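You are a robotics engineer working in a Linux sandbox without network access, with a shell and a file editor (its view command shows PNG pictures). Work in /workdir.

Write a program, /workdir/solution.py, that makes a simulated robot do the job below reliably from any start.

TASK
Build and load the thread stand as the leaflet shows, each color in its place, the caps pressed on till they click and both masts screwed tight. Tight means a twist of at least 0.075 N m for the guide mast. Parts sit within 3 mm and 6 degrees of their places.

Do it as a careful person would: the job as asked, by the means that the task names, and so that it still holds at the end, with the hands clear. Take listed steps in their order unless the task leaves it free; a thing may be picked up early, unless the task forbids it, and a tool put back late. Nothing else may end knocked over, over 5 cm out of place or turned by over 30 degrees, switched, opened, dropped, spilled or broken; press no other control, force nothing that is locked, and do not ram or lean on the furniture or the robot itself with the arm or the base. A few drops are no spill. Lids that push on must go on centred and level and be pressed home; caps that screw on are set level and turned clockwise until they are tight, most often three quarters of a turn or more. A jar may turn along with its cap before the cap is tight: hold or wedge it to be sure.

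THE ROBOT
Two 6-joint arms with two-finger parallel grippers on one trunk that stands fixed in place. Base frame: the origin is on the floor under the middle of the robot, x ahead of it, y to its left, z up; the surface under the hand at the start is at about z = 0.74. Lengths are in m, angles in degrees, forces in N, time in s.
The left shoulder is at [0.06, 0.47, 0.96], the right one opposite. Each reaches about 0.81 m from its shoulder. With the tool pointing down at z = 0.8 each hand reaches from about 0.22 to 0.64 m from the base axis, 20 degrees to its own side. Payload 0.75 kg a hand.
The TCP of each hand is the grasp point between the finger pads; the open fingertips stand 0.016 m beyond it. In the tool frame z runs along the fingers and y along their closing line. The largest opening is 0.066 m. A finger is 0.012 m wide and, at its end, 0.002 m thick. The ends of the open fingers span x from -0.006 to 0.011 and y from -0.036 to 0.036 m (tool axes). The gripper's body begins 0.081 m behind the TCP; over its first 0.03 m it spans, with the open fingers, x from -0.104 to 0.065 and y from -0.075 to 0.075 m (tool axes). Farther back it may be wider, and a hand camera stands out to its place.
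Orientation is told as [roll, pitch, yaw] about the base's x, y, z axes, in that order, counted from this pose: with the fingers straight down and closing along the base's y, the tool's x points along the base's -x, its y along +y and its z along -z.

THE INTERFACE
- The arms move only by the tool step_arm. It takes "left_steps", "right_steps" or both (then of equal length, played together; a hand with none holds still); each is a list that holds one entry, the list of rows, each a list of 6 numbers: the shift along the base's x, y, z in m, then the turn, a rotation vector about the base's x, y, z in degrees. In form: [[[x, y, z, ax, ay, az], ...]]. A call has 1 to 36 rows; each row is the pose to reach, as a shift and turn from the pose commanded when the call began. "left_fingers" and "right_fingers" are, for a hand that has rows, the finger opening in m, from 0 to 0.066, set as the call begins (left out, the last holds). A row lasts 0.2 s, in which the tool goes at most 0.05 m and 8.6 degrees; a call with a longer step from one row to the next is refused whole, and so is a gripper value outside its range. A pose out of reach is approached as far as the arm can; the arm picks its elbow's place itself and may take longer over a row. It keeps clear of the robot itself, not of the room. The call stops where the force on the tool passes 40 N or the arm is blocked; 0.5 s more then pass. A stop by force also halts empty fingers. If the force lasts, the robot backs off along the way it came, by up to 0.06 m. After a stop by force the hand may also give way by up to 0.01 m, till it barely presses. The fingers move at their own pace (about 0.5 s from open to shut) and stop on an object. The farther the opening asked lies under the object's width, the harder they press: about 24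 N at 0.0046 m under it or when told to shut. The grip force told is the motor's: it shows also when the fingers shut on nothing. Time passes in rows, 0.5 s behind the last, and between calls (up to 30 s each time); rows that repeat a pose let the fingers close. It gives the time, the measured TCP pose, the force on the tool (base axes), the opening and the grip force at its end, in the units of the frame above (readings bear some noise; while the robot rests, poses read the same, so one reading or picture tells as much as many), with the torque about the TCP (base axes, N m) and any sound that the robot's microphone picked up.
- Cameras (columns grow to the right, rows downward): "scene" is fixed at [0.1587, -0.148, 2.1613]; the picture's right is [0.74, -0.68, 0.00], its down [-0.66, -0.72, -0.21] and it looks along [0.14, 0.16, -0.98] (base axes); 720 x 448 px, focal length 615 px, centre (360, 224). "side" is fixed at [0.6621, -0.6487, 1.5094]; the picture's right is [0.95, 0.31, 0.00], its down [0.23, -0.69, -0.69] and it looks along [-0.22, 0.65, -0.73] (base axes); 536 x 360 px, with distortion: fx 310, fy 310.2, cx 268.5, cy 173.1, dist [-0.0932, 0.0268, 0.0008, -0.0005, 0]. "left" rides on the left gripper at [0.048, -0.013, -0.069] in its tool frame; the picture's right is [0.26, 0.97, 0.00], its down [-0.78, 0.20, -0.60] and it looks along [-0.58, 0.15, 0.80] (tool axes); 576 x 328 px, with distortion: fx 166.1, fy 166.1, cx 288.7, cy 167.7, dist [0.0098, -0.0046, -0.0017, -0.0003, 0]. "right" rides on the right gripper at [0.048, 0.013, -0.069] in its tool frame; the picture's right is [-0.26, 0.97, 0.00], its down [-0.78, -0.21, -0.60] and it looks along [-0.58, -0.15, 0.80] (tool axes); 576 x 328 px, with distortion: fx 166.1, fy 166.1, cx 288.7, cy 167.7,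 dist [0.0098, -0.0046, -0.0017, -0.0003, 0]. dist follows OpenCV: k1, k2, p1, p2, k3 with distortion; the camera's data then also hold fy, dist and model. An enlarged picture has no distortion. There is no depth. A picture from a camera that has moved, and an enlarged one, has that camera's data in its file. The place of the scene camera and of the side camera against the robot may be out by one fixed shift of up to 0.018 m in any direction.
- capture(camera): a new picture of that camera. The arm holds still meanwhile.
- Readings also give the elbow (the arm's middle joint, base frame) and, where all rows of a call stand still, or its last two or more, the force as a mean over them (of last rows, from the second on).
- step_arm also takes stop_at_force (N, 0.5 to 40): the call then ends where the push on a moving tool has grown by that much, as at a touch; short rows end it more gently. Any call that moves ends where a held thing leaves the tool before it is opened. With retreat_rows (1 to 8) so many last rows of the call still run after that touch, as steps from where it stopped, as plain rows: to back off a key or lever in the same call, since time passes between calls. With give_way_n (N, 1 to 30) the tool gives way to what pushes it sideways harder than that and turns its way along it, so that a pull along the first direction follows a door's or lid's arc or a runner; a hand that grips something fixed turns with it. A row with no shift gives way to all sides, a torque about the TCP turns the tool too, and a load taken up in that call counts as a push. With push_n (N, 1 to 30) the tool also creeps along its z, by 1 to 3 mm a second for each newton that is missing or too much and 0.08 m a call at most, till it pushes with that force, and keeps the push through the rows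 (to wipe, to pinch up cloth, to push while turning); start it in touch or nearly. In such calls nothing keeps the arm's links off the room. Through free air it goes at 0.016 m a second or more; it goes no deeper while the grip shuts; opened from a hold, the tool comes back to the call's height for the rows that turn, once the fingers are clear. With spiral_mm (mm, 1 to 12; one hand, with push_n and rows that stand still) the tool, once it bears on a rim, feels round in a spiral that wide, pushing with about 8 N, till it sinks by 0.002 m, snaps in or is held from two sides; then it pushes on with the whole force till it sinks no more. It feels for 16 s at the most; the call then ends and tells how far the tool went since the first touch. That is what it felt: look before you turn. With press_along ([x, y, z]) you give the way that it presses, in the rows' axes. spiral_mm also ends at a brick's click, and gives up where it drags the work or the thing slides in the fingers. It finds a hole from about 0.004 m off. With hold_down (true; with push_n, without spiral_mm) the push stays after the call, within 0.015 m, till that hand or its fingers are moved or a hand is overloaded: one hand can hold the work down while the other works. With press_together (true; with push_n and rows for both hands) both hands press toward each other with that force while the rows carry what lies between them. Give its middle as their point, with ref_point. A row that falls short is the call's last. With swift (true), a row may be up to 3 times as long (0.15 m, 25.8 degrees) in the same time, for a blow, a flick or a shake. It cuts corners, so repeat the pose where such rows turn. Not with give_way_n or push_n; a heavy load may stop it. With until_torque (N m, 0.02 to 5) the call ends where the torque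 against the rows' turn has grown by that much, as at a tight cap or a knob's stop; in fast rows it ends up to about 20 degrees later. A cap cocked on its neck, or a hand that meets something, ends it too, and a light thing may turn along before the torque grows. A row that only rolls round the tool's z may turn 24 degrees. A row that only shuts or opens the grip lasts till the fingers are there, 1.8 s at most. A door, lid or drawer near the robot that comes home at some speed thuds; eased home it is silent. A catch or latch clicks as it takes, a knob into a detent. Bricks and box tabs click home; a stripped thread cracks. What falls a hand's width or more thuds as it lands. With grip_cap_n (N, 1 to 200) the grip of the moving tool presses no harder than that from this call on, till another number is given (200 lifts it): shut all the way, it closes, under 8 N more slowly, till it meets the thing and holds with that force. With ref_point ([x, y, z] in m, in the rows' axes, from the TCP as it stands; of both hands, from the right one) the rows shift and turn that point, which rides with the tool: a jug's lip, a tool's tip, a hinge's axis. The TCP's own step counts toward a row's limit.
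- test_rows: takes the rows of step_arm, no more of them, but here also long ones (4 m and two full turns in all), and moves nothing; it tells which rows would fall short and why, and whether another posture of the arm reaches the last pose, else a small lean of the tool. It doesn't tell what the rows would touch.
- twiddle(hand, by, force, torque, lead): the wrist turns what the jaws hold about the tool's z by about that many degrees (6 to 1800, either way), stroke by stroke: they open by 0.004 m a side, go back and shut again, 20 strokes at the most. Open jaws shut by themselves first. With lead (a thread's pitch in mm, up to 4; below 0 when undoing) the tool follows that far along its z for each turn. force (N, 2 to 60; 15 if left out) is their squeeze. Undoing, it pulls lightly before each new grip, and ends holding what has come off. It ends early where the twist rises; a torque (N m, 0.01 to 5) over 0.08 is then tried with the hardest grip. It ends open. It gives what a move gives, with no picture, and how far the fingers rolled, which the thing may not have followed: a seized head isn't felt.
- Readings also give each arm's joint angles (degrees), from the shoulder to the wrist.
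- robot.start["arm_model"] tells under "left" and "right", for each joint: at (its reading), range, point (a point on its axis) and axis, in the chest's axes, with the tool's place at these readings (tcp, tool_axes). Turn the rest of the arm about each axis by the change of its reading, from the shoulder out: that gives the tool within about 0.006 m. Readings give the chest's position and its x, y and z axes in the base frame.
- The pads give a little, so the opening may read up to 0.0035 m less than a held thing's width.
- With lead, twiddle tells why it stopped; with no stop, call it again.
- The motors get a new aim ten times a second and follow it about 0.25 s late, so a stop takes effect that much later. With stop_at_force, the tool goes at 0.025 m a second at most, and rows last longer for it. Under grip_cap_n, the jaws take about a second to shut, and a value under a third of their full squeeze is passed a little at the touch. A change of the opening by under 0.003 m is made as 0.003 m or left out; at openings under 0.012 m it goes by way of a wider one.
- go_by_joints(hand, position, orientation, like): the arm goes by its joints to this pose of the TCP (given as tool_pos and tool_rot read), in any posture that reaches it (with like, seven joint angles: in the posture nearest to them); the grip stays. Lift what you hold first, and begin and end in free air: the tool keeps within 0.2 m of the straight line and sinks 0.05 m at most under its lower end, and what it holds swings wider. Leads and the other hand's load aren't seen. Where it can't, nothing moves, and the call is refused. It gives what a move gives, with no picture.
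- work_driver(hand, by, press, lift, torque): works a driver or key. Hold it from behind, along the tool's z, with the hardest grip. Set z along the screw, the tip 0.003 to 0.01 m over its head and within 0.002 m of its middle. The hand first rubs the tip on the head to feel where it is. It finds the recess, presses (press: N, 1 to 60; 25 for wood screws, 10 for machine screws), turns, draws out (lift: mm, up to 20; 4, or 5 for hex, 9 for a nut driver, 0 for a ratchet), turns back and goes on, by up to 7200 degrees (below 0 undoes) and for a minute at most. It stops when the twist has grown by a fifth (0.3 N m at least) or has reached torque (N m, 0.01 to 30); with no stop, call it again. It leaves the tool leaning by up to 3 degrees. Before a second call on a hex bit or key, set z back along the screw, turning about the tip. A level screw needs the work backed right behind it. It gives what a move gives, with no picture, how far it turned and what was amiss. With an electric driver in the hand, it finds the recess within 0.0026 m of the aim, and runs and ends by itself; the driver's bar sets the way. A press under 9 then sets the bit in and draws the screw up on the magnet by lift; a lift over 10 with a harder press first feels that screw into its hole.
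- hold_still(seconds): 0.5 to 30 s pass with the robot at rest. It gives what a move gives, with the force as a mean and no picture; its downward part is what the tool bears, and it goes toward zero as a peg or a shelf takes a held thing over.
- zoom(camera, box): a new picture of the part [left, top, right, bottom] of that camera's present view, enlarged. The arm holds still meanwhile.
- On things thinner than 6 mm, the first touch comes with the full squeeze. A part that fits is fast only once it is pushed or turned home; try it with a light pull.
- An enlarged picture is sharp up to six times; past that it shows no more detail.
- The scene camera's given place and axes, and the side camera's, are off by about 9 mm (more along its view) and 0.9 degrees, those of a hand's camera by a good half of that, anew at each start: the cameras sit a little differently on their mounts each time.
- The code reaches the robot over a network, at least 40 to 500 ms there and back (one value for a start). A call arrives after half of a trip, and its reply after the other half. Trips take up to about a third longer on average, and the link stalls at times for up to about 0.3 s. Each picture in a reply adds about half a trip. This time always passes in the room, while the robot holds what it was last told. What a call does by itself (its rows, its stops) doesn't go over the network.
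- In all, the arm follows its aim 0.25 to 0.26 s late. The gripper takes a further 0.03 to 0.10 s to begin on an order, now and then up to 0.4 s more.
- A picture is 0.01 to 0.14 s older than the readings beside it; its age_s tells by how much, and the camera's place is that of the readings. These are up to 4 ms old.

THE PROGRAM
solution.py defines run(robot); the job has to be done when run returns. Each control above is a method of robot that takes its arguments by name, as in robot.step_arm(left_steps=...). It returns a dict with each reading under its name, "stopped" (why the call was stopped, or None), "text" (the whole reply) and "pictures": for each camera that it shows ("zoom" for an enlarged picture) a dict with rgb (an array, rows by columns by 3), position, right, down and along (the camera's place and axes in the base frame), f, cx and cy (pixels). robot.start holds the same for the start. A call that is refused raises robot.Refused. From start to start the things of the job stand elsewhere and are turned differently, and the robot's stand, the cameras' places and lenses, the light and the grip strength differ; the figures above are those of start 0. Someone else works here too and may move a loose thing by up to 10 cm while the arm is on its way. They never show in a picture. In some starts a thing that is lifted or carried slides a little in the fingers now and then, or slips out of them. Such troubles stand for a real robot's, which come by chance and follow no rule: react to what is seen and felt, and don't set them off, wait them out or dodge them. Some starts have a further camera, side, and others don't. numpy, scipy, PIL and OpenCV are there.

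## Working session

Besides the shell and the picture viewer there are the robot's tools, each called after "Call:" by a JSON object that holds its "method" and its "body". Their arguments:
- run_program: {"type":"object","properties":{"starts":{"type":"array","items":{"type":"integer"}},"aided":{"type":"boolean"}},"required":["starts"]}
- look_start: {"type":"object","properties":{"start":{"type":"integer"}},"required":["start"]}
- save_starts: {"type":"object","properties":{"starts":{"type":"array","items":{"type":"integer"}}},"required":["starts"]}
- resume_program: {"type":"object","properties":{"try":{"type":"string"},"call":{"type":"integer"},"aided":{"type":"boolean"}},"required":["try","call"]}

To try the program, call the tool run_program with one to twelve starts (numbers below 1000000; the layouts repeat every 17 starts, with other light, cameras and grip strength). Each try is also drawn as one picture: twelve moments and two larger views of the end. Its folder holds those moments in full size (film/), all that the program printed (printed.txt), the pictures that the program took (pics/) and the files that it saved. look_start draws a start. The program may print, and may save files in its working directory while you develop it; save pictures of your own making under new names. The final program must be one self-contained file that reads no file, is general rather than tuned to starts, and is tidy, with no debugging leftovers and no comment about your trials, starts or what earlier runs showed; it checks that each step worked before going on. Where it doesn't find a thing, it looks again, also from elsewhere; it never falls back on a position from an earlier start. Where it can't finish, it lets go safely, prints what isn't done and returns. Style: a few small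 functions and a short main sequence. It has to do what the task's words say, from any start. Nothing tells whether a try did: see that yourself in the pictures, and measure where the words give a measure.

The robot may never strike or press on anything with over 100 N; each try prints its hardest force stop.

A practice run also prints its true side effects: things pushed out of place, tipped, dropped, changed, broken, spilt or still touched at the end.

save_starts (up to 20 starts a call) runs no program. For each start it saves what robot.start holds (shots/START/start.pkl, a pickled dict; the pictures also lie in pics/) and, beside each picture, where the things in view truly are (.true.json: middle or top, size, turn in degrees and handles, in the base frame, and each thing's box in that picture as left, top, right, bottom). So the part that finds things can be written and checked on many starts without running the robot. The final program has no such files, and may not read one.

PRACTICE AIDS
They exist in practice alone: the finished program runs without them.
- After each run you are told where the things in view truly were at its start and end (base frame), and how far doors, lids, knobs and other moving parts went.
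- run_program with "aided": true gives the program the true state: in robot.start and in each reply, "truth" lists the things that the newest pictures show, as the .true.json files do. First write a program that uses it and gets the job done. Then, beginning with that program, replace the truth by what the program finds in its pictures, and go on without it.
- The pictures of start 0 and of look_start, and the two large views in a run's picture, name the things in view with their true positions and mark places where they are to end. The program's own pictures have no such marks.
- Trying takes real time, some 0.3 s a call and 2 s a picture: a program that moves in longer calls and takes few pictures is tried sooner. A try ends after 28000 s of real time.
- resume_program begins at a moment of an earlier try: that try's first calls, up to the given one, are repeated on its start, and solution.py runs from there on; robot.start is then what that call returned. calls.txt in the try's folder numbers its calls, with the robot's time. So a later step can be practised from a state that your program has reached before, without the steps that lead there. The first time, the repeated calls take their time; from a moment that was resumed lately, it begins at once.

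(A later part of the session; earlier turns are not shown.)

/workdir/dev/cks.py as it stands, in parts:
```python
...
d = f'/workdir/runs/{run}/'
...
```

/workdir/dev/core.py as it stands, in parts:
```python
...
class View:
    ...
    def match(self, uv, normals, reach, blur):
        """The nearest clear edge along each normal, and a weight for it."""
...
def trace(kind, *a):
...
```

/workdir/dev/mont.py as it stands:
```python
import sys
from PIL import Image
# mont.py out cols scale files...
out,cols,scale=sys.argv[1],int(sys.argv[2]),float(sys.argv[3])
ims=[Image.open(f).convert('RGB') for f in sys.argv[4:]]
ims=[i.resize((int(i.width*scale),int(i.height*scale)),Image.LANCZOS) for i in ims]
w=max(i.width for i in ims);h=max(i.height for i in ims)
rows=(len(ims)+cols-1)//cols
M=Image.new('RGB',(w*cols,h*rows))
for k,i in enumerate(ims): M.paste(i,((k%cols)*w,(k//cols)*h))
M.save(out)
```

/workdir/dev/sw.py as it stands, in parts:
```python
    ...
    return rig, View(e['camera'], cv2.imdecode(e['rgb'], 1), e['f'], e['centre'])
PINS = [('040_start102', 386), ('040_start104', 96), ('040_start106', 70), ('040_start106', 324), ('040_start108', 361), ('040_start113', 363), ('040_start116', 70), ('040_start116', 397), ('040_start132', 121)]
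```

```bash
cd /workdir; f=runs/042_start149/trace.txt; n=$(grep -n "Trying again, as the mast or" $f | head -1 | cut -d: -f1); sed -n "$((n-16)),$((n+50))p" $f | grep -v " s \(base\|guide\|block\)" | cut -c1-140; echo; f=runs/042_start150/trace.txt; n=$(grep -n "DROP pink" $f | head -1 | cut -d: -f1); sed -n "$((n)),$((n+48))p" $f | grep -v " s \(base\|guide\|block\|cap\|mast\|bobbin\)" | cut -c1-140; tail -5 $f | cut -c1-140
```

```text
   see 518 #811 l mast n132 sh 0.79 sur 0.3 d[0.1 -0.2 -0.6] r[-0.2 -0.1 -0.1]
   see 519 #811 l base n12 sh 0.95 sur 0.5 d[0.3 0.0 0.3] r[-0.0 -0.0 0.1]
#817 twists [0.15, 0.02, 0.15, 0.18, 0.18] [0.02, -0.03, 0.01, 0.01, 0.04] 1477.3
   see 520 #820 l base n76 sh 0.79 sur 0.3 d[-0.0 0.3 0.0] r[0.0 -0.0 0.1]
   see 521 #821 l base n51 sh 0.68 sur 0.9 d[-0.1 0.3 0.2] r[-0.0 0.0 0.0]
   see 522 #821 l mast n152 sh 0.78 sur 1.0 d[-0.2 0.6 -0.6] r[0.5 -0.1 0.0]
#821 left mast [-0.3 0.0 -0.3] tilt [0.1 -0.1]
#821 == leg mast right cost 12.8 stop  t1480
   see 523 #824 r mast n183 sh 0.78 sur 1.4 d[-1.5 0.6 -0.3] r[-0.6 -0.2 0.3]
   see 524 #826 r mast n131 sh 0.78 sur 1.4 d[-0.6 0.3 -0.2] r[-0.8 0.1 0.2]
#827 at [-5.2 0.0 -0.8]
#828 grip mast 13.0
   see 525 #830 r mast n76 sh 0.45 sur 6.4 d[-6.0 -2.5 7.0] r[-2.8 7.0 -9.8]
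#830 == leg mast right cost 1.2 stop held t1501
   rethink mast d[-28.6 6.2 3.6] r[5.4 31.8 -4.1] sh 0.52 -> 0.35 merit x1.04
   see 526 #832 r mast n70 sh 0.52 sur 6.4 d[-7.0 -1.0 6.8] r[-0.8 10.3 -10.5] MOVED 5
Trying again, as the mast or its place is not where it was.
   see 530 #845 l base n125 sh 0.76 sur 0.2 d[-0.5 0.0 -0.2] r[-0.0 0.0 0.1]
#845 == leg mast right cost 2.1 stop held t1536
#848 swung right [0.0 -0.7 0.3 -1.1 -0.3 0.7]
   rethink mast d[-7.1 -1.3 7.2] r[-1.2 9.6 5.3] sh 0.53 -> 0.52 merit x1.17
   see 531 #850 r mast n69 sh 0.53 sur 6.7 d[-7.3 -0.6 7.2] r[0.3 10.6 -12.1] MOVED 6
Trying again, as the mast or its place is not where it was.
#853 swung right [0.0 0.4 -0.1 1.0 0.5 -1.0]
   see 535 #865 l base n122 sh 0.75 sur 0.3 d[-0.5 0.3 -0.3] r[0.0 -0.0 0.0]
#865 == leg mast right cost 0.9 stop held t1574
#868 swung right [0.1 -1.2 0.4 -2.3 -0.3 2.0]
   see 536 #870 r mast n67 sh 0.52 sur 6.1 d[-8.4 -0.3 5.4] r[0.2 12.5 -9.9] MOVED 4
Trying again, as the mast or its place is not where it was.
#873 swung right [-0.1 -0.5 0.2 0.7 0.7 -0.6]
   see 540 #885 l base n127 sh 0.80 sur 0.5 d[-0.4 0.2 -0.5] r[0.1 0.1 0.0]
#885 == leg mast right cost 1.5 stop held t1609
   see 541 #888 r mast n70 sh 0.48 sur 5.7 d[-7.1 -0.5 6.9] r[-0.9 7.2 -11.8]
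   rethink mast d[1.6 0.3 0.8] r[-0.4 4.2 1.4] sh 0.57 -> 0.60 merit x1.07
   see 542 #890 r mast n77 sh 0.57 sur 2.7 d[2.6 0.1 0.9] r[-0.6 -0.2 6.5] MOVED 132
#890 over [0.1 0.6 7.9]
#891 TEXT ['stopped in row 6 (right hand): the held thing left the tool; the commanded pose is now the measured one']
   drive #891 r t1636 slack [-0.17 -0.2   0.06 -0.23  0.17 -0.41] err [ 0.    0.9  -0.34 -0.43  0.42 -0.21] F [2.1 0.7 0.4] w 0.0 stopped in
Trying again, as the right arm was held up (stopped in row 6 (right hand): the held thing left the tool; the commanded pose is now the measu
#903 scan mast |73,70,69,57,123,107,73,64,68
   see 546 #903 s mast n129 sh 0.72 sur 0.9 d[-0.1 1.8 0.1] r[1.3 -0.1 0.0]
   see 547 #905 r base n134 sh 0.83 sur 0.6 d[-0.1 -0.0 0.3] r[-0.1 -0.1 0.1]
   see 548 #907 r mast n146 sh 0.68 sur 0.5 d[0.5 -0.5 -0.8] r[-0.0 0.5 0.2]
#907 == leg mast right cost 0.9 stop  t1656
   see 549 #909 r mast n140 sh 0.83 sur 1.6 d[1.4 -0.6 -1.2] r[-0.0 -0.5 -1.1]
   see 550 #911 r mast n135 sh 0.78 sur 1.1 d[0.9 -0.3 -1.1] r[0.1 -0.2 -0.4]
#912 at [0.4 -1.1 -0.5]
#913 grip mast 12.8
   rethink mast d[-0.1 -0.3 -0.9] r[0.1 1.2 -5.5] sh 0.64 -> 0.68 merit x1.12
   see 551 #915 r mast n122 sh 0.64 sur 0.7 d[0.5 -0.5 -0.7] r[-0.3 -0.6 0.0]
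#915 == leg mast right cost 0.2 stop held t1668
#917 swung right [0.0 -0.4 0.2 -0.8 -0.3 0.7]
   see 552 #919 r mast n124 sh 0.66 sur 1.2 d[-0.4 0.2 0.2] r[0.2 0.1 2.8]
   see 553 #921 r mast n124 sh 0.73 sur 0.7 d[0.0 0.1 -0.1] r[0.1 -0.0 0.6]
#921 over [-0.8 -1.6 8.6]

DROP pink reel at [388.5 -175.1 838.2] call 1237
Trying again, as it was dropped.
   see 395 #1242 r reel n169 sh 0.03 sur 0.7 d[0.1 0.4 -0.1] r[-1.2 -0.2 -0.0]
   see 396 #1244 r reel n199 sh 0.02 sur 0.6 d[-0.4 0.4 1.5] r[-0.2 -0.6 0.0]
   see 397 #1246 r reel n169 sh 0.01 sur 0.4 d[-0.2 -0.0 -1.2] r[-0.2 -0.2 -0.0]
   see 403 #1256 s reel n90 sh 0.86 sur 0.3 d[-0.4 0.1 1.0] r[0.0 0.0 0.3]
#1256 scan cone |75,61,76L,74L,76L,67L
#1256 scan reel |52,45,44,106L,78L,76L,65L
#1256 scan cone |75,61,76L,74L,76L,67L
#1256 scan reel |52,45,44,106L,78L,76L,65L
#1256 scan cone |75,61,76L,74L,76L,67L
#1256 scan reel |52,45,44,106L,78L,76L,65L
   see 407 #1256 s reel n89 sh 0.81 sur 0.8 d[2.1 0.2 -0.0] r[0.4 -0.7 0.0]
   see 408 #1258 r base n181 sh 0.90 sur 0.5 d[0.1 -0.1 0.5] r[0.0 -0.1 0.0]
   see 409 #1260 r reel n199 sh 0.86 sur 1.4 d[-1.5 -0.1 -1.4] r[0.0 0.9 1.2]
#1260 == leg pink reel right cost 1.3 stop  t2295
#1262 swung right [-0.1 -0.4 0.2 -1.2 -0.9 1.3]
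   see 410 #1264 r reel n261 sh 0.89 sur 0.6 d[-0.4 -0.9 -0.8] r[-0.1 0.1 0.8]
   see 411 #1266 r reel n272 sh 0.86 sur 1.0 d[0.2 0.0 0.2] r[-0.0 0.1 0.3]
#1267 at [-0.4 -0.3 0.8]
#1268 grip pink reel 33.0
   see 412 #1270 r reel n270 sh 0.80 sur 0.8 d[-0.5 -0.1 -0.3] r[-0.1 0.1 5.3]
#1270 == leg pink reel right cost 0.8 stop held t2314
   rethink pink reel d[3.2 -0.2 2.9] r[0.1 -0.5 2.1] sh 0.34 -> 0.36 merit x1.08
   see 413 #1272 r reel n269 sh 0.34 sur 2.6 d[2.9 -0.1 -1.2] r[0.1 -0.4 -0.7] MOVED 116
Trying again, as the pink reel or its place is not where it was.
#1275 swung right [-0.1 0.5 -0.4 -0.7 0.5 0.8]
   see 419 #1285 s reel n90 sh 0.85 sur 0.4 d[-0.4 0.1 1.2] r[0.0 0.0 0.3]
#1285 scan cone |62,60,56,74L,76L,60L,68L
#1285 scan cone |62,60,56,74L,76L,60L,68L
#1285 scan cone |62,60,56,74L,76L,60L,68L
   see 423 #1287 l base n235 sh 0.84 sur 1.4 d[-1.7 1.8 -0.4] r[0.3 0.1 -0.0]
#1287 == leg pink reel right cost 0.8 stop held t2353
Giving up, as the pink reel or its place is not where it was. Not in place: guide, cap, cap, green reel, pink reel, mast, mast, bobbin.
#1368 swung right [0.1 -0.4 0.4 -0.2 -0.5 0.0]
   rethink pink reel d[3.7 -0.3 -0.4] r[-0.1 -0.7 -0.9] sh 0.28 -> 0.28 merit x1.03
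   see 469 #1370 r reel n259 sh 0.28 sur 2.5 d[3.7 -0.2 -0.5] r[-0.1 -0.6 0.2] MOVED 220
#1372 swung right [-0.1 0.4 -0.3 -1.1 0.5 1.2]
```

```bash
cd /workdir; python dev/mont.py /tmp/m.png 3 0.9 $(for n in 0524 0525 0526 0542; do echo runs/042_start149/see_$n.jpg; done) $(for n in 0412 0413; do echo runs/042_start150/see_$n.jpg; done)
```

```text
(no output)
```

View /tmp/m.png

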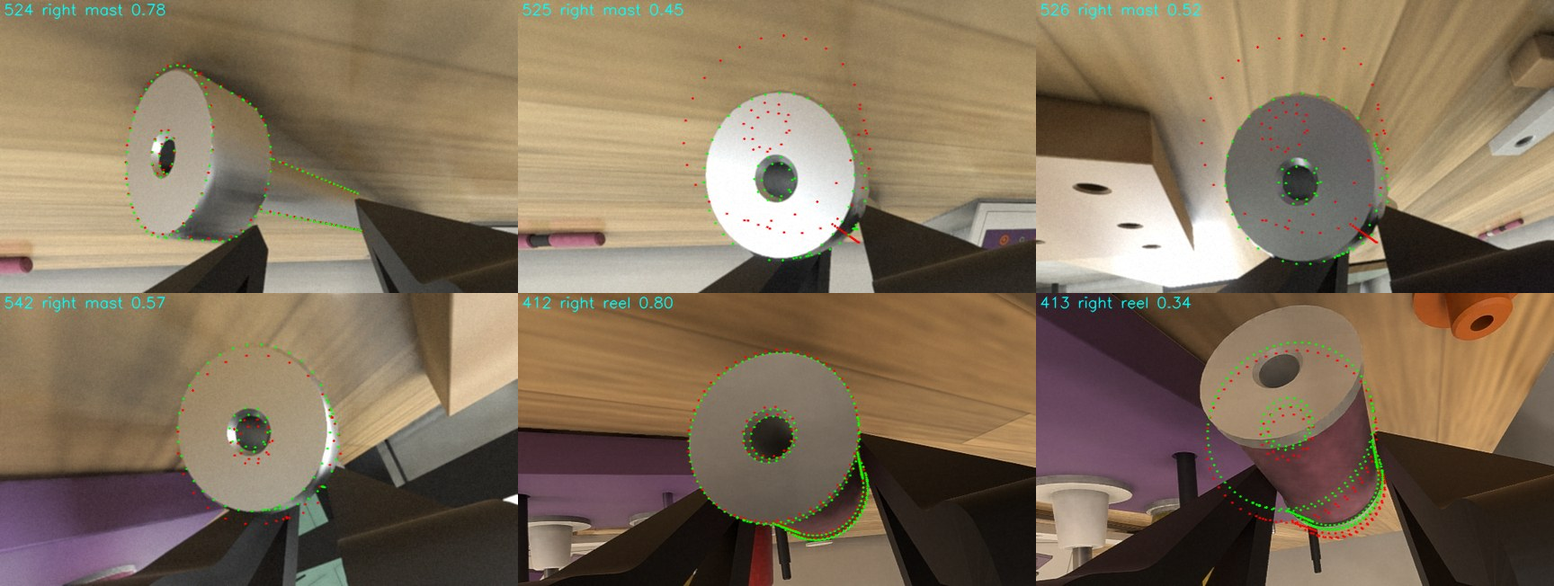

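```bash
cd /workdir; show(){ f=runs/042_start$1/trace.txt; n=$(grep -n "DROP cone pin" $f | head -1 | cut -d: -f1); sed -n "$((n)),$((n+$2))p" $f | grep -v " s \(base\|guide\|block\|cap\|mast\|bobbin\|seat\|cone \|reel\)\| press \| [lr] base \|swung" | uniq | cut -c1-125; echo; }; show 147 150 | head -62; show 148 110 | head -50
```

```text
DROP cone pin at [476.2 -30.1 859.5] call 56
Trying again, as it was dropped.
#70 scan cone pin |68,55,51,47,49,96L,80L,68L,61L,74L
   see 54 #70 s cone_pin n32 sh 0.48 sur 0.3 d[0.6 0.0 -0.3] r[-0.2 0.1 -0.0]
   see 56 #74 r cone_pin n43 sh 0.27 sur 0.7 d[-3.1 2.8 0.9] r[1.3 2.2 -0.0]
   see 57 #74 r cone_pin n27 sh 0.47 sur 3.6 d[3.5 27.1 5.3] r[7.9 13.8 0.1] MOVED 102
Trying again, as no hand can bring the cone pin to its place.
   see 74 #84 s cone_pin n32 sh 0.47 sur 4.1 d[-8.3 -17.8 4.9] r[-2.3 3.0 -3.6] MOVED 44
   see 76 #88 r cone_pin n76 sh 0.67 sur 4.1 d[-14.7 3.6 0.4] r[1.5 2.4 -2.0]
#88 == leg cone pin right cost 24.4 stop  t221
   see 77 #90 r cone_pin n109 sh 0.45 sur 2.3 d[-2.7 -6.4 4.6] r[-1.6 0.1 0.1] MOVED 31
   see 78 #92 r cone_pin n167 sh 0.62 sur 6.5 d[-4.4 1.3 -3.9] r[0.4 0.1 3.1]
   see 79 #92 r cone_pin n143 sh 0.52 sur 0.6 d[-0.7 1.1 0.1] r[0.3 0.3 -0.1]
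#93 at [-7.8 3.1 -6.2]
#94 grip cone pin 0.0
Trying again, as the fingers missed the cone pin.
   see 96 #105 s cone_pin n55 sh 0.57 sur 2.3 d[2.8 0.7 -3.9] r[-2.5 -0.2 -0.9] MOVED 28
   see 98 #109 r cone_pin n86 sh 0.71 sur 1.8 d[-2.8 5.7 2.7] r[-0.2 -0.1 -0.1] MOVED 11
#109 == leg cone pin right cost 15.0 stop  t260
   see 99 #111 r cone_pin n110 sh 0.35 sur 1.6 d[1.4 -4.4 -3.9] r[-0.8 0.0 -0.9] MOVED 13
   see 100 #113 r cone_pin n130 sh 0.39 sur 2.4 d[-2.0 0.7 0.5] r[0.8 -0.1 1.8] MOVED 5
#114 at [-0.1 -0.5 0.7]
#115 grip cone pin 6.6
   rethink cone pin d[-4.1 -2.9 -5.0] r[-0.4 5.4 -28.4] sh 0.39 -> 0.63 merit x1.75
   see 101 #117 r cone_pin n125 sh 0.65 sur 7.0 d[-5.6 -3.6 -6.0] r[-0.3 5.0 -26.1]
#117 == leg cone pin right cost 1.0 stop held t276
   rethink cone pin d[2.8 3.5 0.5] r[0.8 1.1 7.5] sh 0.45 -> 0.45 merit x1.90
   see 102 #121 r cone_pin n121 sh 0.40 sur 1.0 d[-2.0 0.1 1.0] r[0.4 -0.1 3.7]
   see 103 #123 r cone_pin n111 sh 0.37 sur 0.4 d[0.1 0.1 0.0] r[0.0 -0.3 0.6]
#123 over [-1.0 -2.3 8.3]
#124 read [-0.6 -1.0 -3.0] [-5.9 -6.3 4.3]
   see 104 #125 r cone_pin n111 sh 0.38 sur 0.4 d[0.1 0.1 0.3] r[0.0 -0.0 -0.0]
#125 seen [-0.6 -1.0 -3.0] entry 0
   see 105 #128 r cone_pin n115 sh 0.87 sur 3.0 d[5.5 -6.9 -7.4] r[-0.7 -1.8 1.1] MOVED 17
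#128 left cone pin [10.3 -4.4 -4.3] tilt [-23.0 52.5]
#128 == leg cone pin right cost 4.7 stop  t305
   see 106 #132 r cone_pin n87 sh 0.52 sur 0.5 d[-0.2 0.2 -0.7] r[0.6 0.4 -0.0]
   see 107 #134 r cone_pin n94 sh 0.58 sur 0.2 d[-0.0 -0.1 -0.6] r[-0.2 -0.1 0.0]
#135 at [-0.9 1.9 0.6]
#136 grip cone pin 6.6
   rethink cone pin d[27.5 6.8 -0.5] r[-0.6 0.5 -15.4] sh 0.89 -> 0.94 merit x1.45
   see 108 #138 r cone_pin n56 sh 0.94 sur 2.1 d[5.0 -5.8 -0.2] r[-0.6 0.5 -15.5]
#138 == leg cone pin right cost 0.4 stop held t324
   rethink cone pin d[0.5 0.6 -10.2] r[0.4 -0.4 -0.1] sh 0.42 -> 0.46 merit x1.14
   see 112 #143 r cone_pin n71 sh 0.42 sur 0.6 d[0.4 0.4 -0.5] r[0.4 -0.5 -0.0]
   rethink cone pin d[0.1 0.1 -0.3] r[0.3 -0.3 0.0] sh 0.52 -> 0.55 merit x1.10
   see 115 #146 r cone_pin n66 sh 0.52 sur 0.3 d[0.1 0.1 0.1] r[0.2 -0.2 -0.0]
#146 over [-1.6 1.2 21.5]
   rethink cone pin d[0.1 0.1 -0.4] r[0.2 -0.3 0.0] sh 0.52 -> 0.53 merit x1.04
   see 118 #149 r cone_pin n66 sh 0.52 sur 0.2 d[0.1 0.1 0.1] r[0.1 -0.1 0.0]
#149 over [1.1 -1.5 19.2]
   see 121 #152 r cone_pin n66 sh 0.50 sur 0.3 d[0.1 0.1 -0.1] r[0.1 -0.1 0.0]
#152 over [-0.5 0.3 19.0]
#153 read [2.4 1.9 12.9] [-4.3 -7.1 10.3]
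   see 124 #165 r cone_pin n66 sh 0.54 sur 0.7 d[-1.1 -1.8 -0.5] r[-1.4 1.0 0.0]
#165 seen [1.3 0.1 11.1] entry 13
   see 127 #169 r cone_pin n67 sh 0.55 sur 0.3 d[0.2 0.2 0.6] r[0.1 -0.1 -0.0]
#169 over [0.5 0.1 24.2]
#170 read [1.4 1.6 12.9] [-3.9 -6.9 9.7]
   see 130 #182 r cone_pin n66 sh 0.54 sur 0.2 d[0.3 0.4 0.2] r[0.3 -0.2 0.0]

DROP cone pin at [503.4 -218.7 877.2] call 80
Trying again, as it was dropped.
   see 53 #85 r cone_pin n80 sh 0.05 sur 0.7 d[-0.1 0.5 1.8] r[-0.4 -0.6 -0.0]
   see 54 #87 r cone_pin n79 sh 0.09 sur 0.3 d[0.0 -0.1 -1.0] r[0.4 -0.0 -0.0]
   see 55 #89 r cone_pin n80 sh 0.02 sur 0.2 d[-0.1 -0.0 -0.6] r[0.0 0.0 -0.0]
#99 scan cone pin |63,60,52,119L,59L,53L
   see 72 #99 s cone_pin n59 sh 0.77 sur 0.8 d[0.9 1.0 -0.1] r[1.1 0.1 0.0]
   see 74 #104 r cone_pin n96 sh 0.82 sur 1.8 d[3.5 -3.3 -4.5] r[-0.6 -1.7 -0.2] MOVED 7
#104 == leg cone pin right cost 9.6 stop  t279
   see 75 #106 r cone_pin n94 sh 0.49 sur 1.7 d[-0.5 2.3 4.3] r[1.5 -0.7 0.5] MOVED 10
   see 76 #108 r cone_pin n98 sh 0.52 sur 0.6 d[-0.3 0.0 0.3] r[-0.1 -0.1 -0.5]
#109 at [-0.2 1.4 2.1]
#110 grip cone pin 6.6
   rethink cone pin d[8.6 -3.0 -1.2] r[-0.4 2.4 -13.7] sh 0.65 -> 0.74 merit x1.42
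   see 77 #112 r cone_pin n82 sh 0.71 sur 2.1 d[-2.2 -2.8 -0.9] r[-0.2 4.1 -13.6]
#112 == leg cone pin right cost 0.6 stop held t298
   see 80 #117 r cone_pin n80 sh 0.52 sur 1.2 d[0.6 0.3 0.2] r[0.1 -1.2 0.6]
   see 83 #120 r cone_pin n82 sh 0.51 sur 0.9 d[-0.5 -0.0 0.1] r[-0.1 -0.2 0.4]
#120 over [0.1 0.8 22.4]
#121 read [3.6 1.5 12.6] [-4.7 -6.1 11.4]
   rethink cone pin d[4.4 1.1 0.8] r[0.7 -3.6 -0.2] sh 0.52 -> 0.67 merit x1.58
   see 86 #133 r cone_pin n73 sh 0.64 sur 1.5 d[1.7 0.4 0.5] r[-0.0 -0.5 -0.4]
#133 seen [3.8 2.8 12.8] entry 13
   rethink cone pin d[0.5 -0.0 -0.7] r[-0.3 0.5 -0.4] sh 0.60 -> 0.64 merit x1.09
   see 89 #137 r cone_pin n76 sh 0.60 sur 1.4 d[0.1 -0.0 -0.6] r[-0.3 0.5 -0.3]
#137 over [-0.4 -1.0 22.4]
#138 read [2.5 2.0 11.5] [-6.0 -5.3 10.4]
   see 92 #150 r cone_pin n66 sh 0.69 sur 1.1 d[-1.8 -0.4 -0.6] r[-0.6 2.0 -0.2]
#150 seen [-2.0 -2.2 9.6] entry 13
   see 95 #154 r cone_pin n83 sh 0.64 sur 2.3 d[-2.1 -0.5 1.8] r[-0.5 1.8 0.2] MOVED 22
#154 over [-1.2 -0.6 23.5]
   see 98 #157 r cone_pin n83 sh 0.62 sur 0.8 d[-0.6 -0.2 0.0] r[-0.2 0.6 0.1]
#157 over [0.2 0.9 18.7]
#158 read [5.1 4.6 12.9] [-5.1 -6.2 11.3]
   rethink cone pin d[-5.6 -1.4 3.4] r[-1.2 4.5 1.1] sh 0.73 -> 0.71 merit x1.20
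   see 101 #170 r cone_pin n68 sh 0.73 sur 2.1 d[-6.6 -1.6 -2.0] r[-1.3 5.5 0.1]
#170 seen [-4.3 -4.7 9.1] entry 13
   rethink cone pin d[-1.9 -0.5 -6.3] r[-0.3 1.3 0.2] sh 0.58 -> 0.62 merit x1.09
   see 104 #174 r cone_pin n87 sh 0.58 sur 1.7 d[-1.2 -0.4 1.6] r[-0.1 0.3 0.3] MOVED 18
#174 over [-2.4 -1.5 24.9]
#175 read [-0.7 0.3 12.7] [-3.4 -5.6 8.5]
```

```bash
cd /workdir; python dev/mont.py /tmp/m.png 3 0.9 $(for n in 0054 0057 0076 0101 0108 0115; do echo runs/042_start147/see_$n.jpg; done) $(for n in 0076 0077 0083 0086 0092 0101; do echo runs/042_start148/see_$n.jpg; done)
```

```text
(no output)
```

View /tmp/m.png

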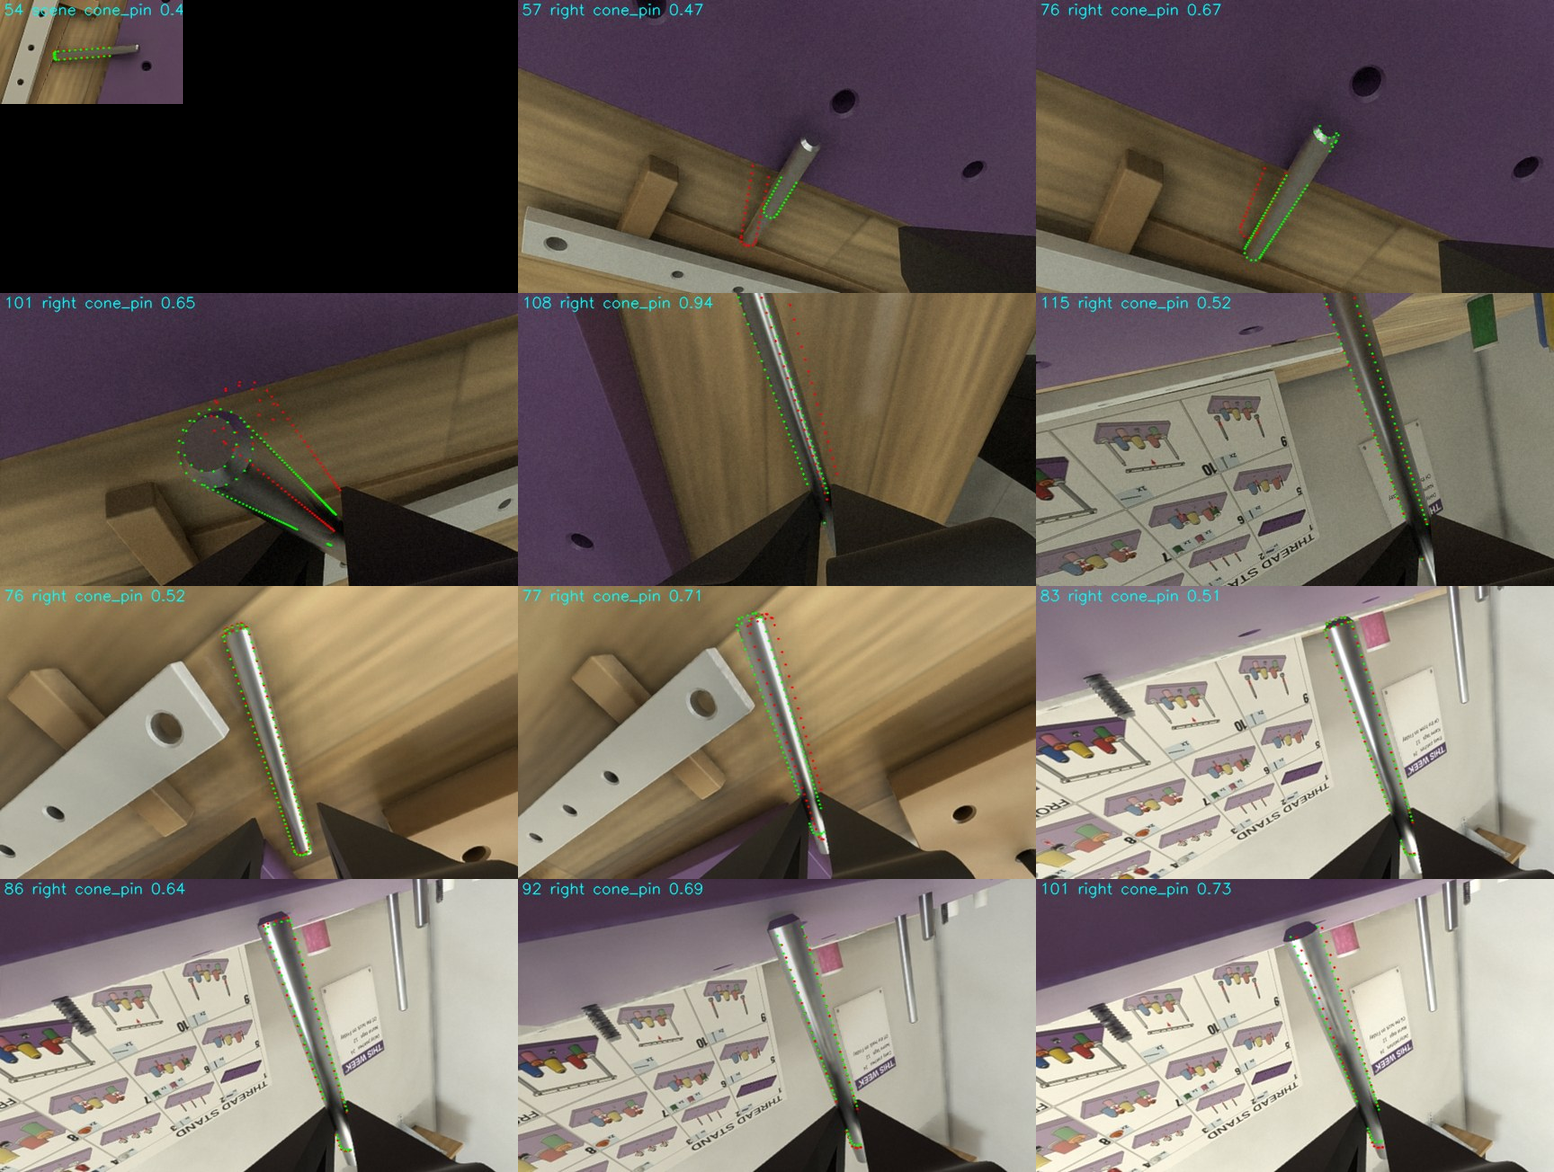

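```bash
cd /workdir; ctx(){ f=runs/042_start$1/trace.txt; n=$(grep -n "$2" $f | head -1 | cut -d: -f1); echo "== $1"; sed -n "$((n-$3)),$((n+$4))p" $f | grep -v " s \(base\|guide\|block\|cap\|mast\|bobbin\|seat\|cone \|reel\)\| press \| [lr] base \|swung\|TEXT" | uniq | cut -c1-125; }; ctx 145 "held thing left" 14 2; ctx 155 "DROP cone pin" 0 125 | grep -v "see\|rethink"; ctx 152 "DROP cone pin" 0 150 | grep -v "see .* sh 0.[01]" | head -40; ctx 153 "DROP guide" 0 30 | head -8
```

```text
== 145
#92 read [0.2 1.1 8.1] [-6.6 -8.2 3.7]
   rethink cone pin d[-2.5 -0.8 2.9] r[-0.3 0.9 -4.2] sh 0.51 -> 0.60 merit x1.12
   see 65 #94 r cone_pin n106 sh 0.51 sur 2.2 d[-2.0 -0.6 0.8] r[-0.1 0.1 0.1] MOVED 50
#94 seen [0.3 -1.3 7.3] entry 0
#95 down [-0.1 -0.1 5.3] [13.3 12.6 -5.5]
   see 66 #98 r cone_pin n127 sh 0.47 sur 2.5 d[1.1 1.2 -2.7] r[-0.4 2.2 0.0]
#98 left cone pin [0.2 -2.6 3.7] tilt [-21.0 53.3]
#98 == leg cone pin left cost 3.3 stop  t278
   see 67 #103 l cone_pin n122 sh 0.57 sur 3.7 d[5.9 1.4 3.8] r[-0.1 -0.3 0.2]
   see 68 #105 l cone_pin n178 sh 0.84 sur 3.8 d[-0.4 -0.3 1.9] r[0.2 -1.1 1.7]
#106 at [-2.6 -0.8 -3.5]
#107 grip cone pin 6.5
   drive #108 l t304 slack [ 0.16 -1.09  0.29 -0.61 -0.06  0.67] err [-0.01  0.01 -0.11 -0.81 -0.31  0.87] F [-1.9 2.0 -0.3] 
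Trying again, as the left arm was held up (stopped in row 6 (left hand): the held thing left the tool; the commanded pose is 
== 155
DROP cone pin at [505.9 -164.1 884.8] call 58
Trying again, as it was dropped.
#79 scan cone pin |56,59,52,56,55,91L,89L,81L,54L
#84 == leg cone pin right cost 6.7 stop  t226
#89 at [-0.1 0.2 -0.1]
#90 grip cone pin 0.0
Trying again, as the fingers missed the cone pin.
#106 == leg cone pin right cost 8.4 stop  t290
#111 at [1.5 0.9 -0.1]
#112 grip cone pin 6.5
#114 == leg cone pin right cost 0.7 stop held t326
#119 over [0.0 0.2 11.8]
#120 read [-1.0 1.4 -0.8] [-6.3 -6.0 2.8]
#124 left cone pin [-1.0 -0.5 -1.3] tilt [26.5 -50.8]
#124 == leg cone pin right cost 4.1 stop  t364
#129 at [1.3 0.8 -1.0]
#130 grip cone pin 6.5
#132 == leg cone pin right cost 1.0 stop held t383
#140 over [-0.6 0.3 22.5]
#141 read [0.3 0.2 5.1] [-4.2 -5.4 5.8]
#144 down [0.5 0.5 -2.1] [-4.2 -8.4 6.8]
#148 left cone pin [0.3 0.1 -0.1] tilt [0.8 1.7]
#148 == leg cone pin left cost 0.4 goal  t410
#156 at [-0.8 0.6 0.5]
#157 grip cone pin 6.5
#159 == leg cone pin left cost 0.2 goal held t435
#165 over [0.1 -0.3 22.8]
#166 read [0.0 0.2 4.4] [0.3 -1.3 3.5]
#169 down [0.8 -0.3 -1.4] [-1.1 0.6 5.7]
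#173 left cone pin [0.1 0.1 -0.8] tilt [-0.2 0.0]
#173 == leg cone pin right cost 1.4 goal  t457
== 152
DROP cone pin at [554.7 -407.5 827.1] call 78
Trying again, as it was dropped.
#97 scan cone pin |67,61,62,58,104L,77L,76L,51L,75L
   see 72 #97 s cone_pin n72 sh 0.46 sur 0.9 d[1.4 1.0 -0.0] r[1.3 -0.2 0.0]
   see 74 #101 r cone_pin n140 sh 0.89 sur 1.0 d[0.7 3.6 1.0] r[0.9 0.6 0.2]
#101 == leg cone pin right cost 3.4 stop  t242
   see 75 #103 r cone_pin n104 sh 0.55 sur 1.3 d[1.2 2.5 -0.6] r[1.1 -0.0 0.1]
   see 76 #105 r cone_pin n103 sh 0.59 sur 1.3 d[1.0 1.0 -0.6] r[0.4 -0.1 0.1]
#106 at [-0.7 0.0 -0.5]
#107 grip cone pin 6.6
   rethink cone pin d[4.7 -0.8 -1.6] r[-0.9 -0.4 -2.6] sh 0.64 -> 0.68 merit x1.08
   see 77 #109 r cone_pin n94 sh 0.64 sur 1.9 d[3.3 -0.5 -0.7] r[-1.1 -3.5 -0.7]
#109 == leg cone pin right cost 0.4 stop held t261
   see 80 #114 r cone_pin n83 sh 0.74 sur 1.0 d[1.2 -0.1 -1.0] r[-0.0 -1.1 2.3]
   rethink cone pin d[0.7 -0.1 -0.6] r[-0.1 -0.9 -0.1] sh 0.68 -> 0.71 merit x1.06
   see 83 #117 r cone_pin n85 sh 0.68 sur 0.5 d[0.6 -0.1 -0.5] r[-0.1 -0.6 0.1]
#117 over [0.2 -0.5 20.6]
#118 read [2.6 1.9 9.7] [-5.2 -5.3 6.9]
   rethink cone pin d[2.2 -0.1 -2.9] r[-0.2 -3.2 -2.3] sh 0.60 -> 0.61 merit x1.07
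   see 86 #130 r cone_pin n71 sh 0.60 sur 1.3 d[0.6 -0.0 -2.1] r[-0.0 -1.0 0.3] MOVED 4
#130 seen [2.6 0.9 7.5] entry 13
#131 down [3.8 1.7 7.2] [0.8 -1.4 8.7]
#135 left cone pin [0.0 0.0 0.0] tilt [0.1 0.1]
Trying again, as the cone pin does not sit in its place.
   see 109 #155 r cone_pin n89 sh 0.27 sur 3.6 d[3.6 2.4 3.0] r[-0.8 1.6 0.2]
#165 scan cone pin |72,75,87,84,104L,116L,81L,82L,75L
   see 126 #165 s cone_pin n32 sh 0.90 sur 0.9 d[1.2 -0.9 0.0] r[-1.3 -0.1 -0.0]
   see 127 #167 r cone_pin n47 sh 0.21 sur 0.5 d[-0.6 -1.4 -0.7] r[-0.6 2.4 0.0]
   see 128 #167 r cone_pin n42 sh 0.54 sur 4.5 d[21.0 -17.6 3.3] r[7.1 -13.9 -0.2] MOVED 22
Trying again, as no hand can bring the cone pin to its place.
   see 145 #177 s cone_pin n36 sh 0.74 sur 4.6 d[-5.0 20.2 12.0] r[-5.2 -5.2 -2.7] MOVED 11
   see 147 #181 r cone_pin n85 sh 0.33 sur 3.8 d[-8.6 -10.1 -0.8] r[1.1 -1.4 3.3] MOVED 8
   see 148 #181 r cone_pin n39 sh 0.49 sur 2.1 d[1.2 -18.0 3.5] r[1.8 -0.6 0.6] MOVED 61
Trying again, as no hand can bring the cone pin to its place.
   see 165 #191 s cone_pin n41 sh 0.54 sur 4.7 d[-1.6 19.3 9.0] r[-1.1 -1.0 2.0] MOVED 39
   see 167 #195 r cone_pin n62 sh 0.29 sur 4.1 d[-3.1 -16.0 2.4] r[-0.2 -0.2 0.8] MOVED 54
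   see 168 #195 r cone_pin n44 sh 0.35 sur 1.9 d[-0.0 -18.5 0.9] r[-0.0 -0.1 0.2] MOVED 77
Trying again, as no hand can bring the cone pin to its place.
== 153
DROP guide at [590.9 48.1 941.2] call 991
Trying again, as it was dropped.
   see 582 #996 l guide n209 sh 0.14 sur 1.5 d[-1.3 -1.3 1.5] r[0.9 -0.0 -0.0]
   see 583 #998 l guide n221 sh 0.13 sur 2.5 d[0.8 -2.2 -2.9] r[-0.0 3.5 -0.2]
   see 584 #1000 l guide n173 sh 0.22 sur 2.3 d[-0.9 -0.6 -1.0] r[-0.3 0.6 -0.5]
#1011 scan guide |107,93,85,81,77
   see 589 #1015 l guide n164 sh 0.92 sur 1.3 d[1.5 -0.4 -3.9] r[0.1 0.0 -0.0]
```

```bash
cd /workdir; python - <<'E'
import glob, re, collections, numpy as np
S = collections.defaultdict(list)
for f in sorted(glob.glob('runs/039_*/trace.txt') + glob.glob('runs/04[02]_*/trace.txt')):
    held = None
    for l in open(f):
        m = re.match(r'#\d+ grip (?:red |blue |yellow |green |pink )?(.*) [\d.]+', l)
        if m: held = m[1].replace(' ', '_')
        if ' down ' in l or ' left ' in l and 'tilt' in l or 'Trying' in l or ' stroke ' in l or ' seen ' in l: held = None
        m = re.match(r'\s+see \d+ #\d+ [lr] (\S+) n(\d+) sh (\S+)', l)
        if m and m[1] == held and int(m[2]) > 0: S[held].append(float(m[3]))
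for k, v in S.items(): print(k, len(v), np.percentile(v, [0, 1, 5, 25, 50]).round(2))
E
sed -i 's/040_start/04x_start/' /dev/null
(for a in "147 72" "152 168" "145 75" "146 130" "144 430"; do set -- $a; OMP_NUM_THREADS=1 python dev/cks.py 042_start$1 $2; done) > /tmp/a.log 2>&1 &
(for a in "148 101" "155 82" "151 105" "149 400" "154 375"; do set -- $a; OMP_NUM_THREADS=1 python dev/cks.py 042_start$1 $2; done) > /tmp/b.log 2>&1 &
sleep 1
```

```text
cone_pin 517 [0.37 0.45 0.51 0.6  0.67]
seat 478 [0.39 0.55 0.64 0.69 0.73]
cone 556 [0.52 0.6  0.64 0.7  0.74]
spool_pin 289 [0.52 0.56 0.61 0.69 0.72]
reel 269 [0.34 0.67 0.71 0.82 0.86]
cap 244 [0.76 0.76 0.78 0.82 0.85]
bobbin 121 [0.52 0.61 0.63 0.67 0.7 ]
mast 483 [0.45 0.55 0.62 0.73 0.78]
guide 110 [0.32 0.32 0.5  0.63 0.68]sed: couldn't edit /dev/null: not a regular file
```

```bash
cd /workdir; ls; wc -l src/*; cat /tmp/ed.py; tail -3 /tmp/a.log /tmp/b.log; ls sw | head -80; ps aux | grep python | head
```

```text
dev
pics
runs
shots
solution.py
src
start0
sw
  221 src/10_geometry.py
   51 src/20_parts.py
   70 src/30_kinematics.py
  163 src/40_vision.py
  212 src/50_world.py
  124 src/60_robot.py
  110 src/65_motion.py
  196 src/66_survey.py
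  166 src/68_look.py
  172 src/70_plan.py
  138 src/75_handle.py
   75 src/77_fasten.py
  179 src/80_job.py
 1877 total
def sub(p,a,b,n=1):
    p='/workdir/'+p; s=open(p).read(); assert a in s,(p,a); open(p,'w').write(s.replace(a,b) if n==0 else s.replace(a,b,n))
def cut(p,a,b,new):
    p='/workdir/'+p; s=open(p).read(); i=s.index(a); j=s.index(b,i) if b else len(s); open(p,'w').write(s[:i]+new+s[j:])
ck_040_start102_0011.pkl
ck_040_start102_0263.pkl
ck_040_start102_0386.pkl
ck_040_start103_0011.pkl
ck_040_start103_0194.pkl
ck_040_start103_0246.pkl
ck_040_start103_0260.pkl
ck_040_start103_0274.pkl
ck_040_start103_0288.pkl
ck_040_start103_0302.pkl
ck_040_start103_0316.pkl
ck_040_start103_0494.pkl
ck_040_start104_0011.pkl
ck_040_start104_0096.pkl
ck_040_start105_0011.pkl
ck_040_start105_0197.pkl
ck_040_start105_0283.pkl
ck_040_start105_0432.pkl
ck_040_start105_0612.pkl
ck_040_start106_0011.pkl
ck_040_start106_0070.pkl
ck_040_start106_0324.pkl
ck_040_start108_0011.pkl
ck_040_start108_0182.pkl
ck_040_start108_0254.pkl
ck_040_start108_0361.pkl
ck_040_start108_0474.pkl
ck_040_start113_0011.pkl
ck_040_start113_0203.pkl
ck_040_start113_0363.pkl
ck_040_start115_0011.pkl
ck_040_start115_0149.pkl
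ck_040_start115_0251.pkl
ck_040_start115_0276.pkl
ck_040_start116_0011.pkl
ck_040_start116_0070.pkl
ck_040_start116_0397.pkl
ck_040_start118_0011.pkl
ck_040_start118_0267.pkl
ck_040_start118_0512.pkl
ck_040_start132_0011.pkl
ck_040_start132_0121.pkl
ck_040_start135_0011.pkl
ck_040_start135_0142.pkl
ck_040_start135_0420.pkl
ck_040_start135_0447.pkl
ck_040_start135_0579.pkl
ck_042_start147_0011.pkl
ck_042_start148_0011.pkl
agent    15005  0.0  0.0   4320  2660 ?        S    23:27   0:00 grep pythontail: option used in invalid context -- 3
```

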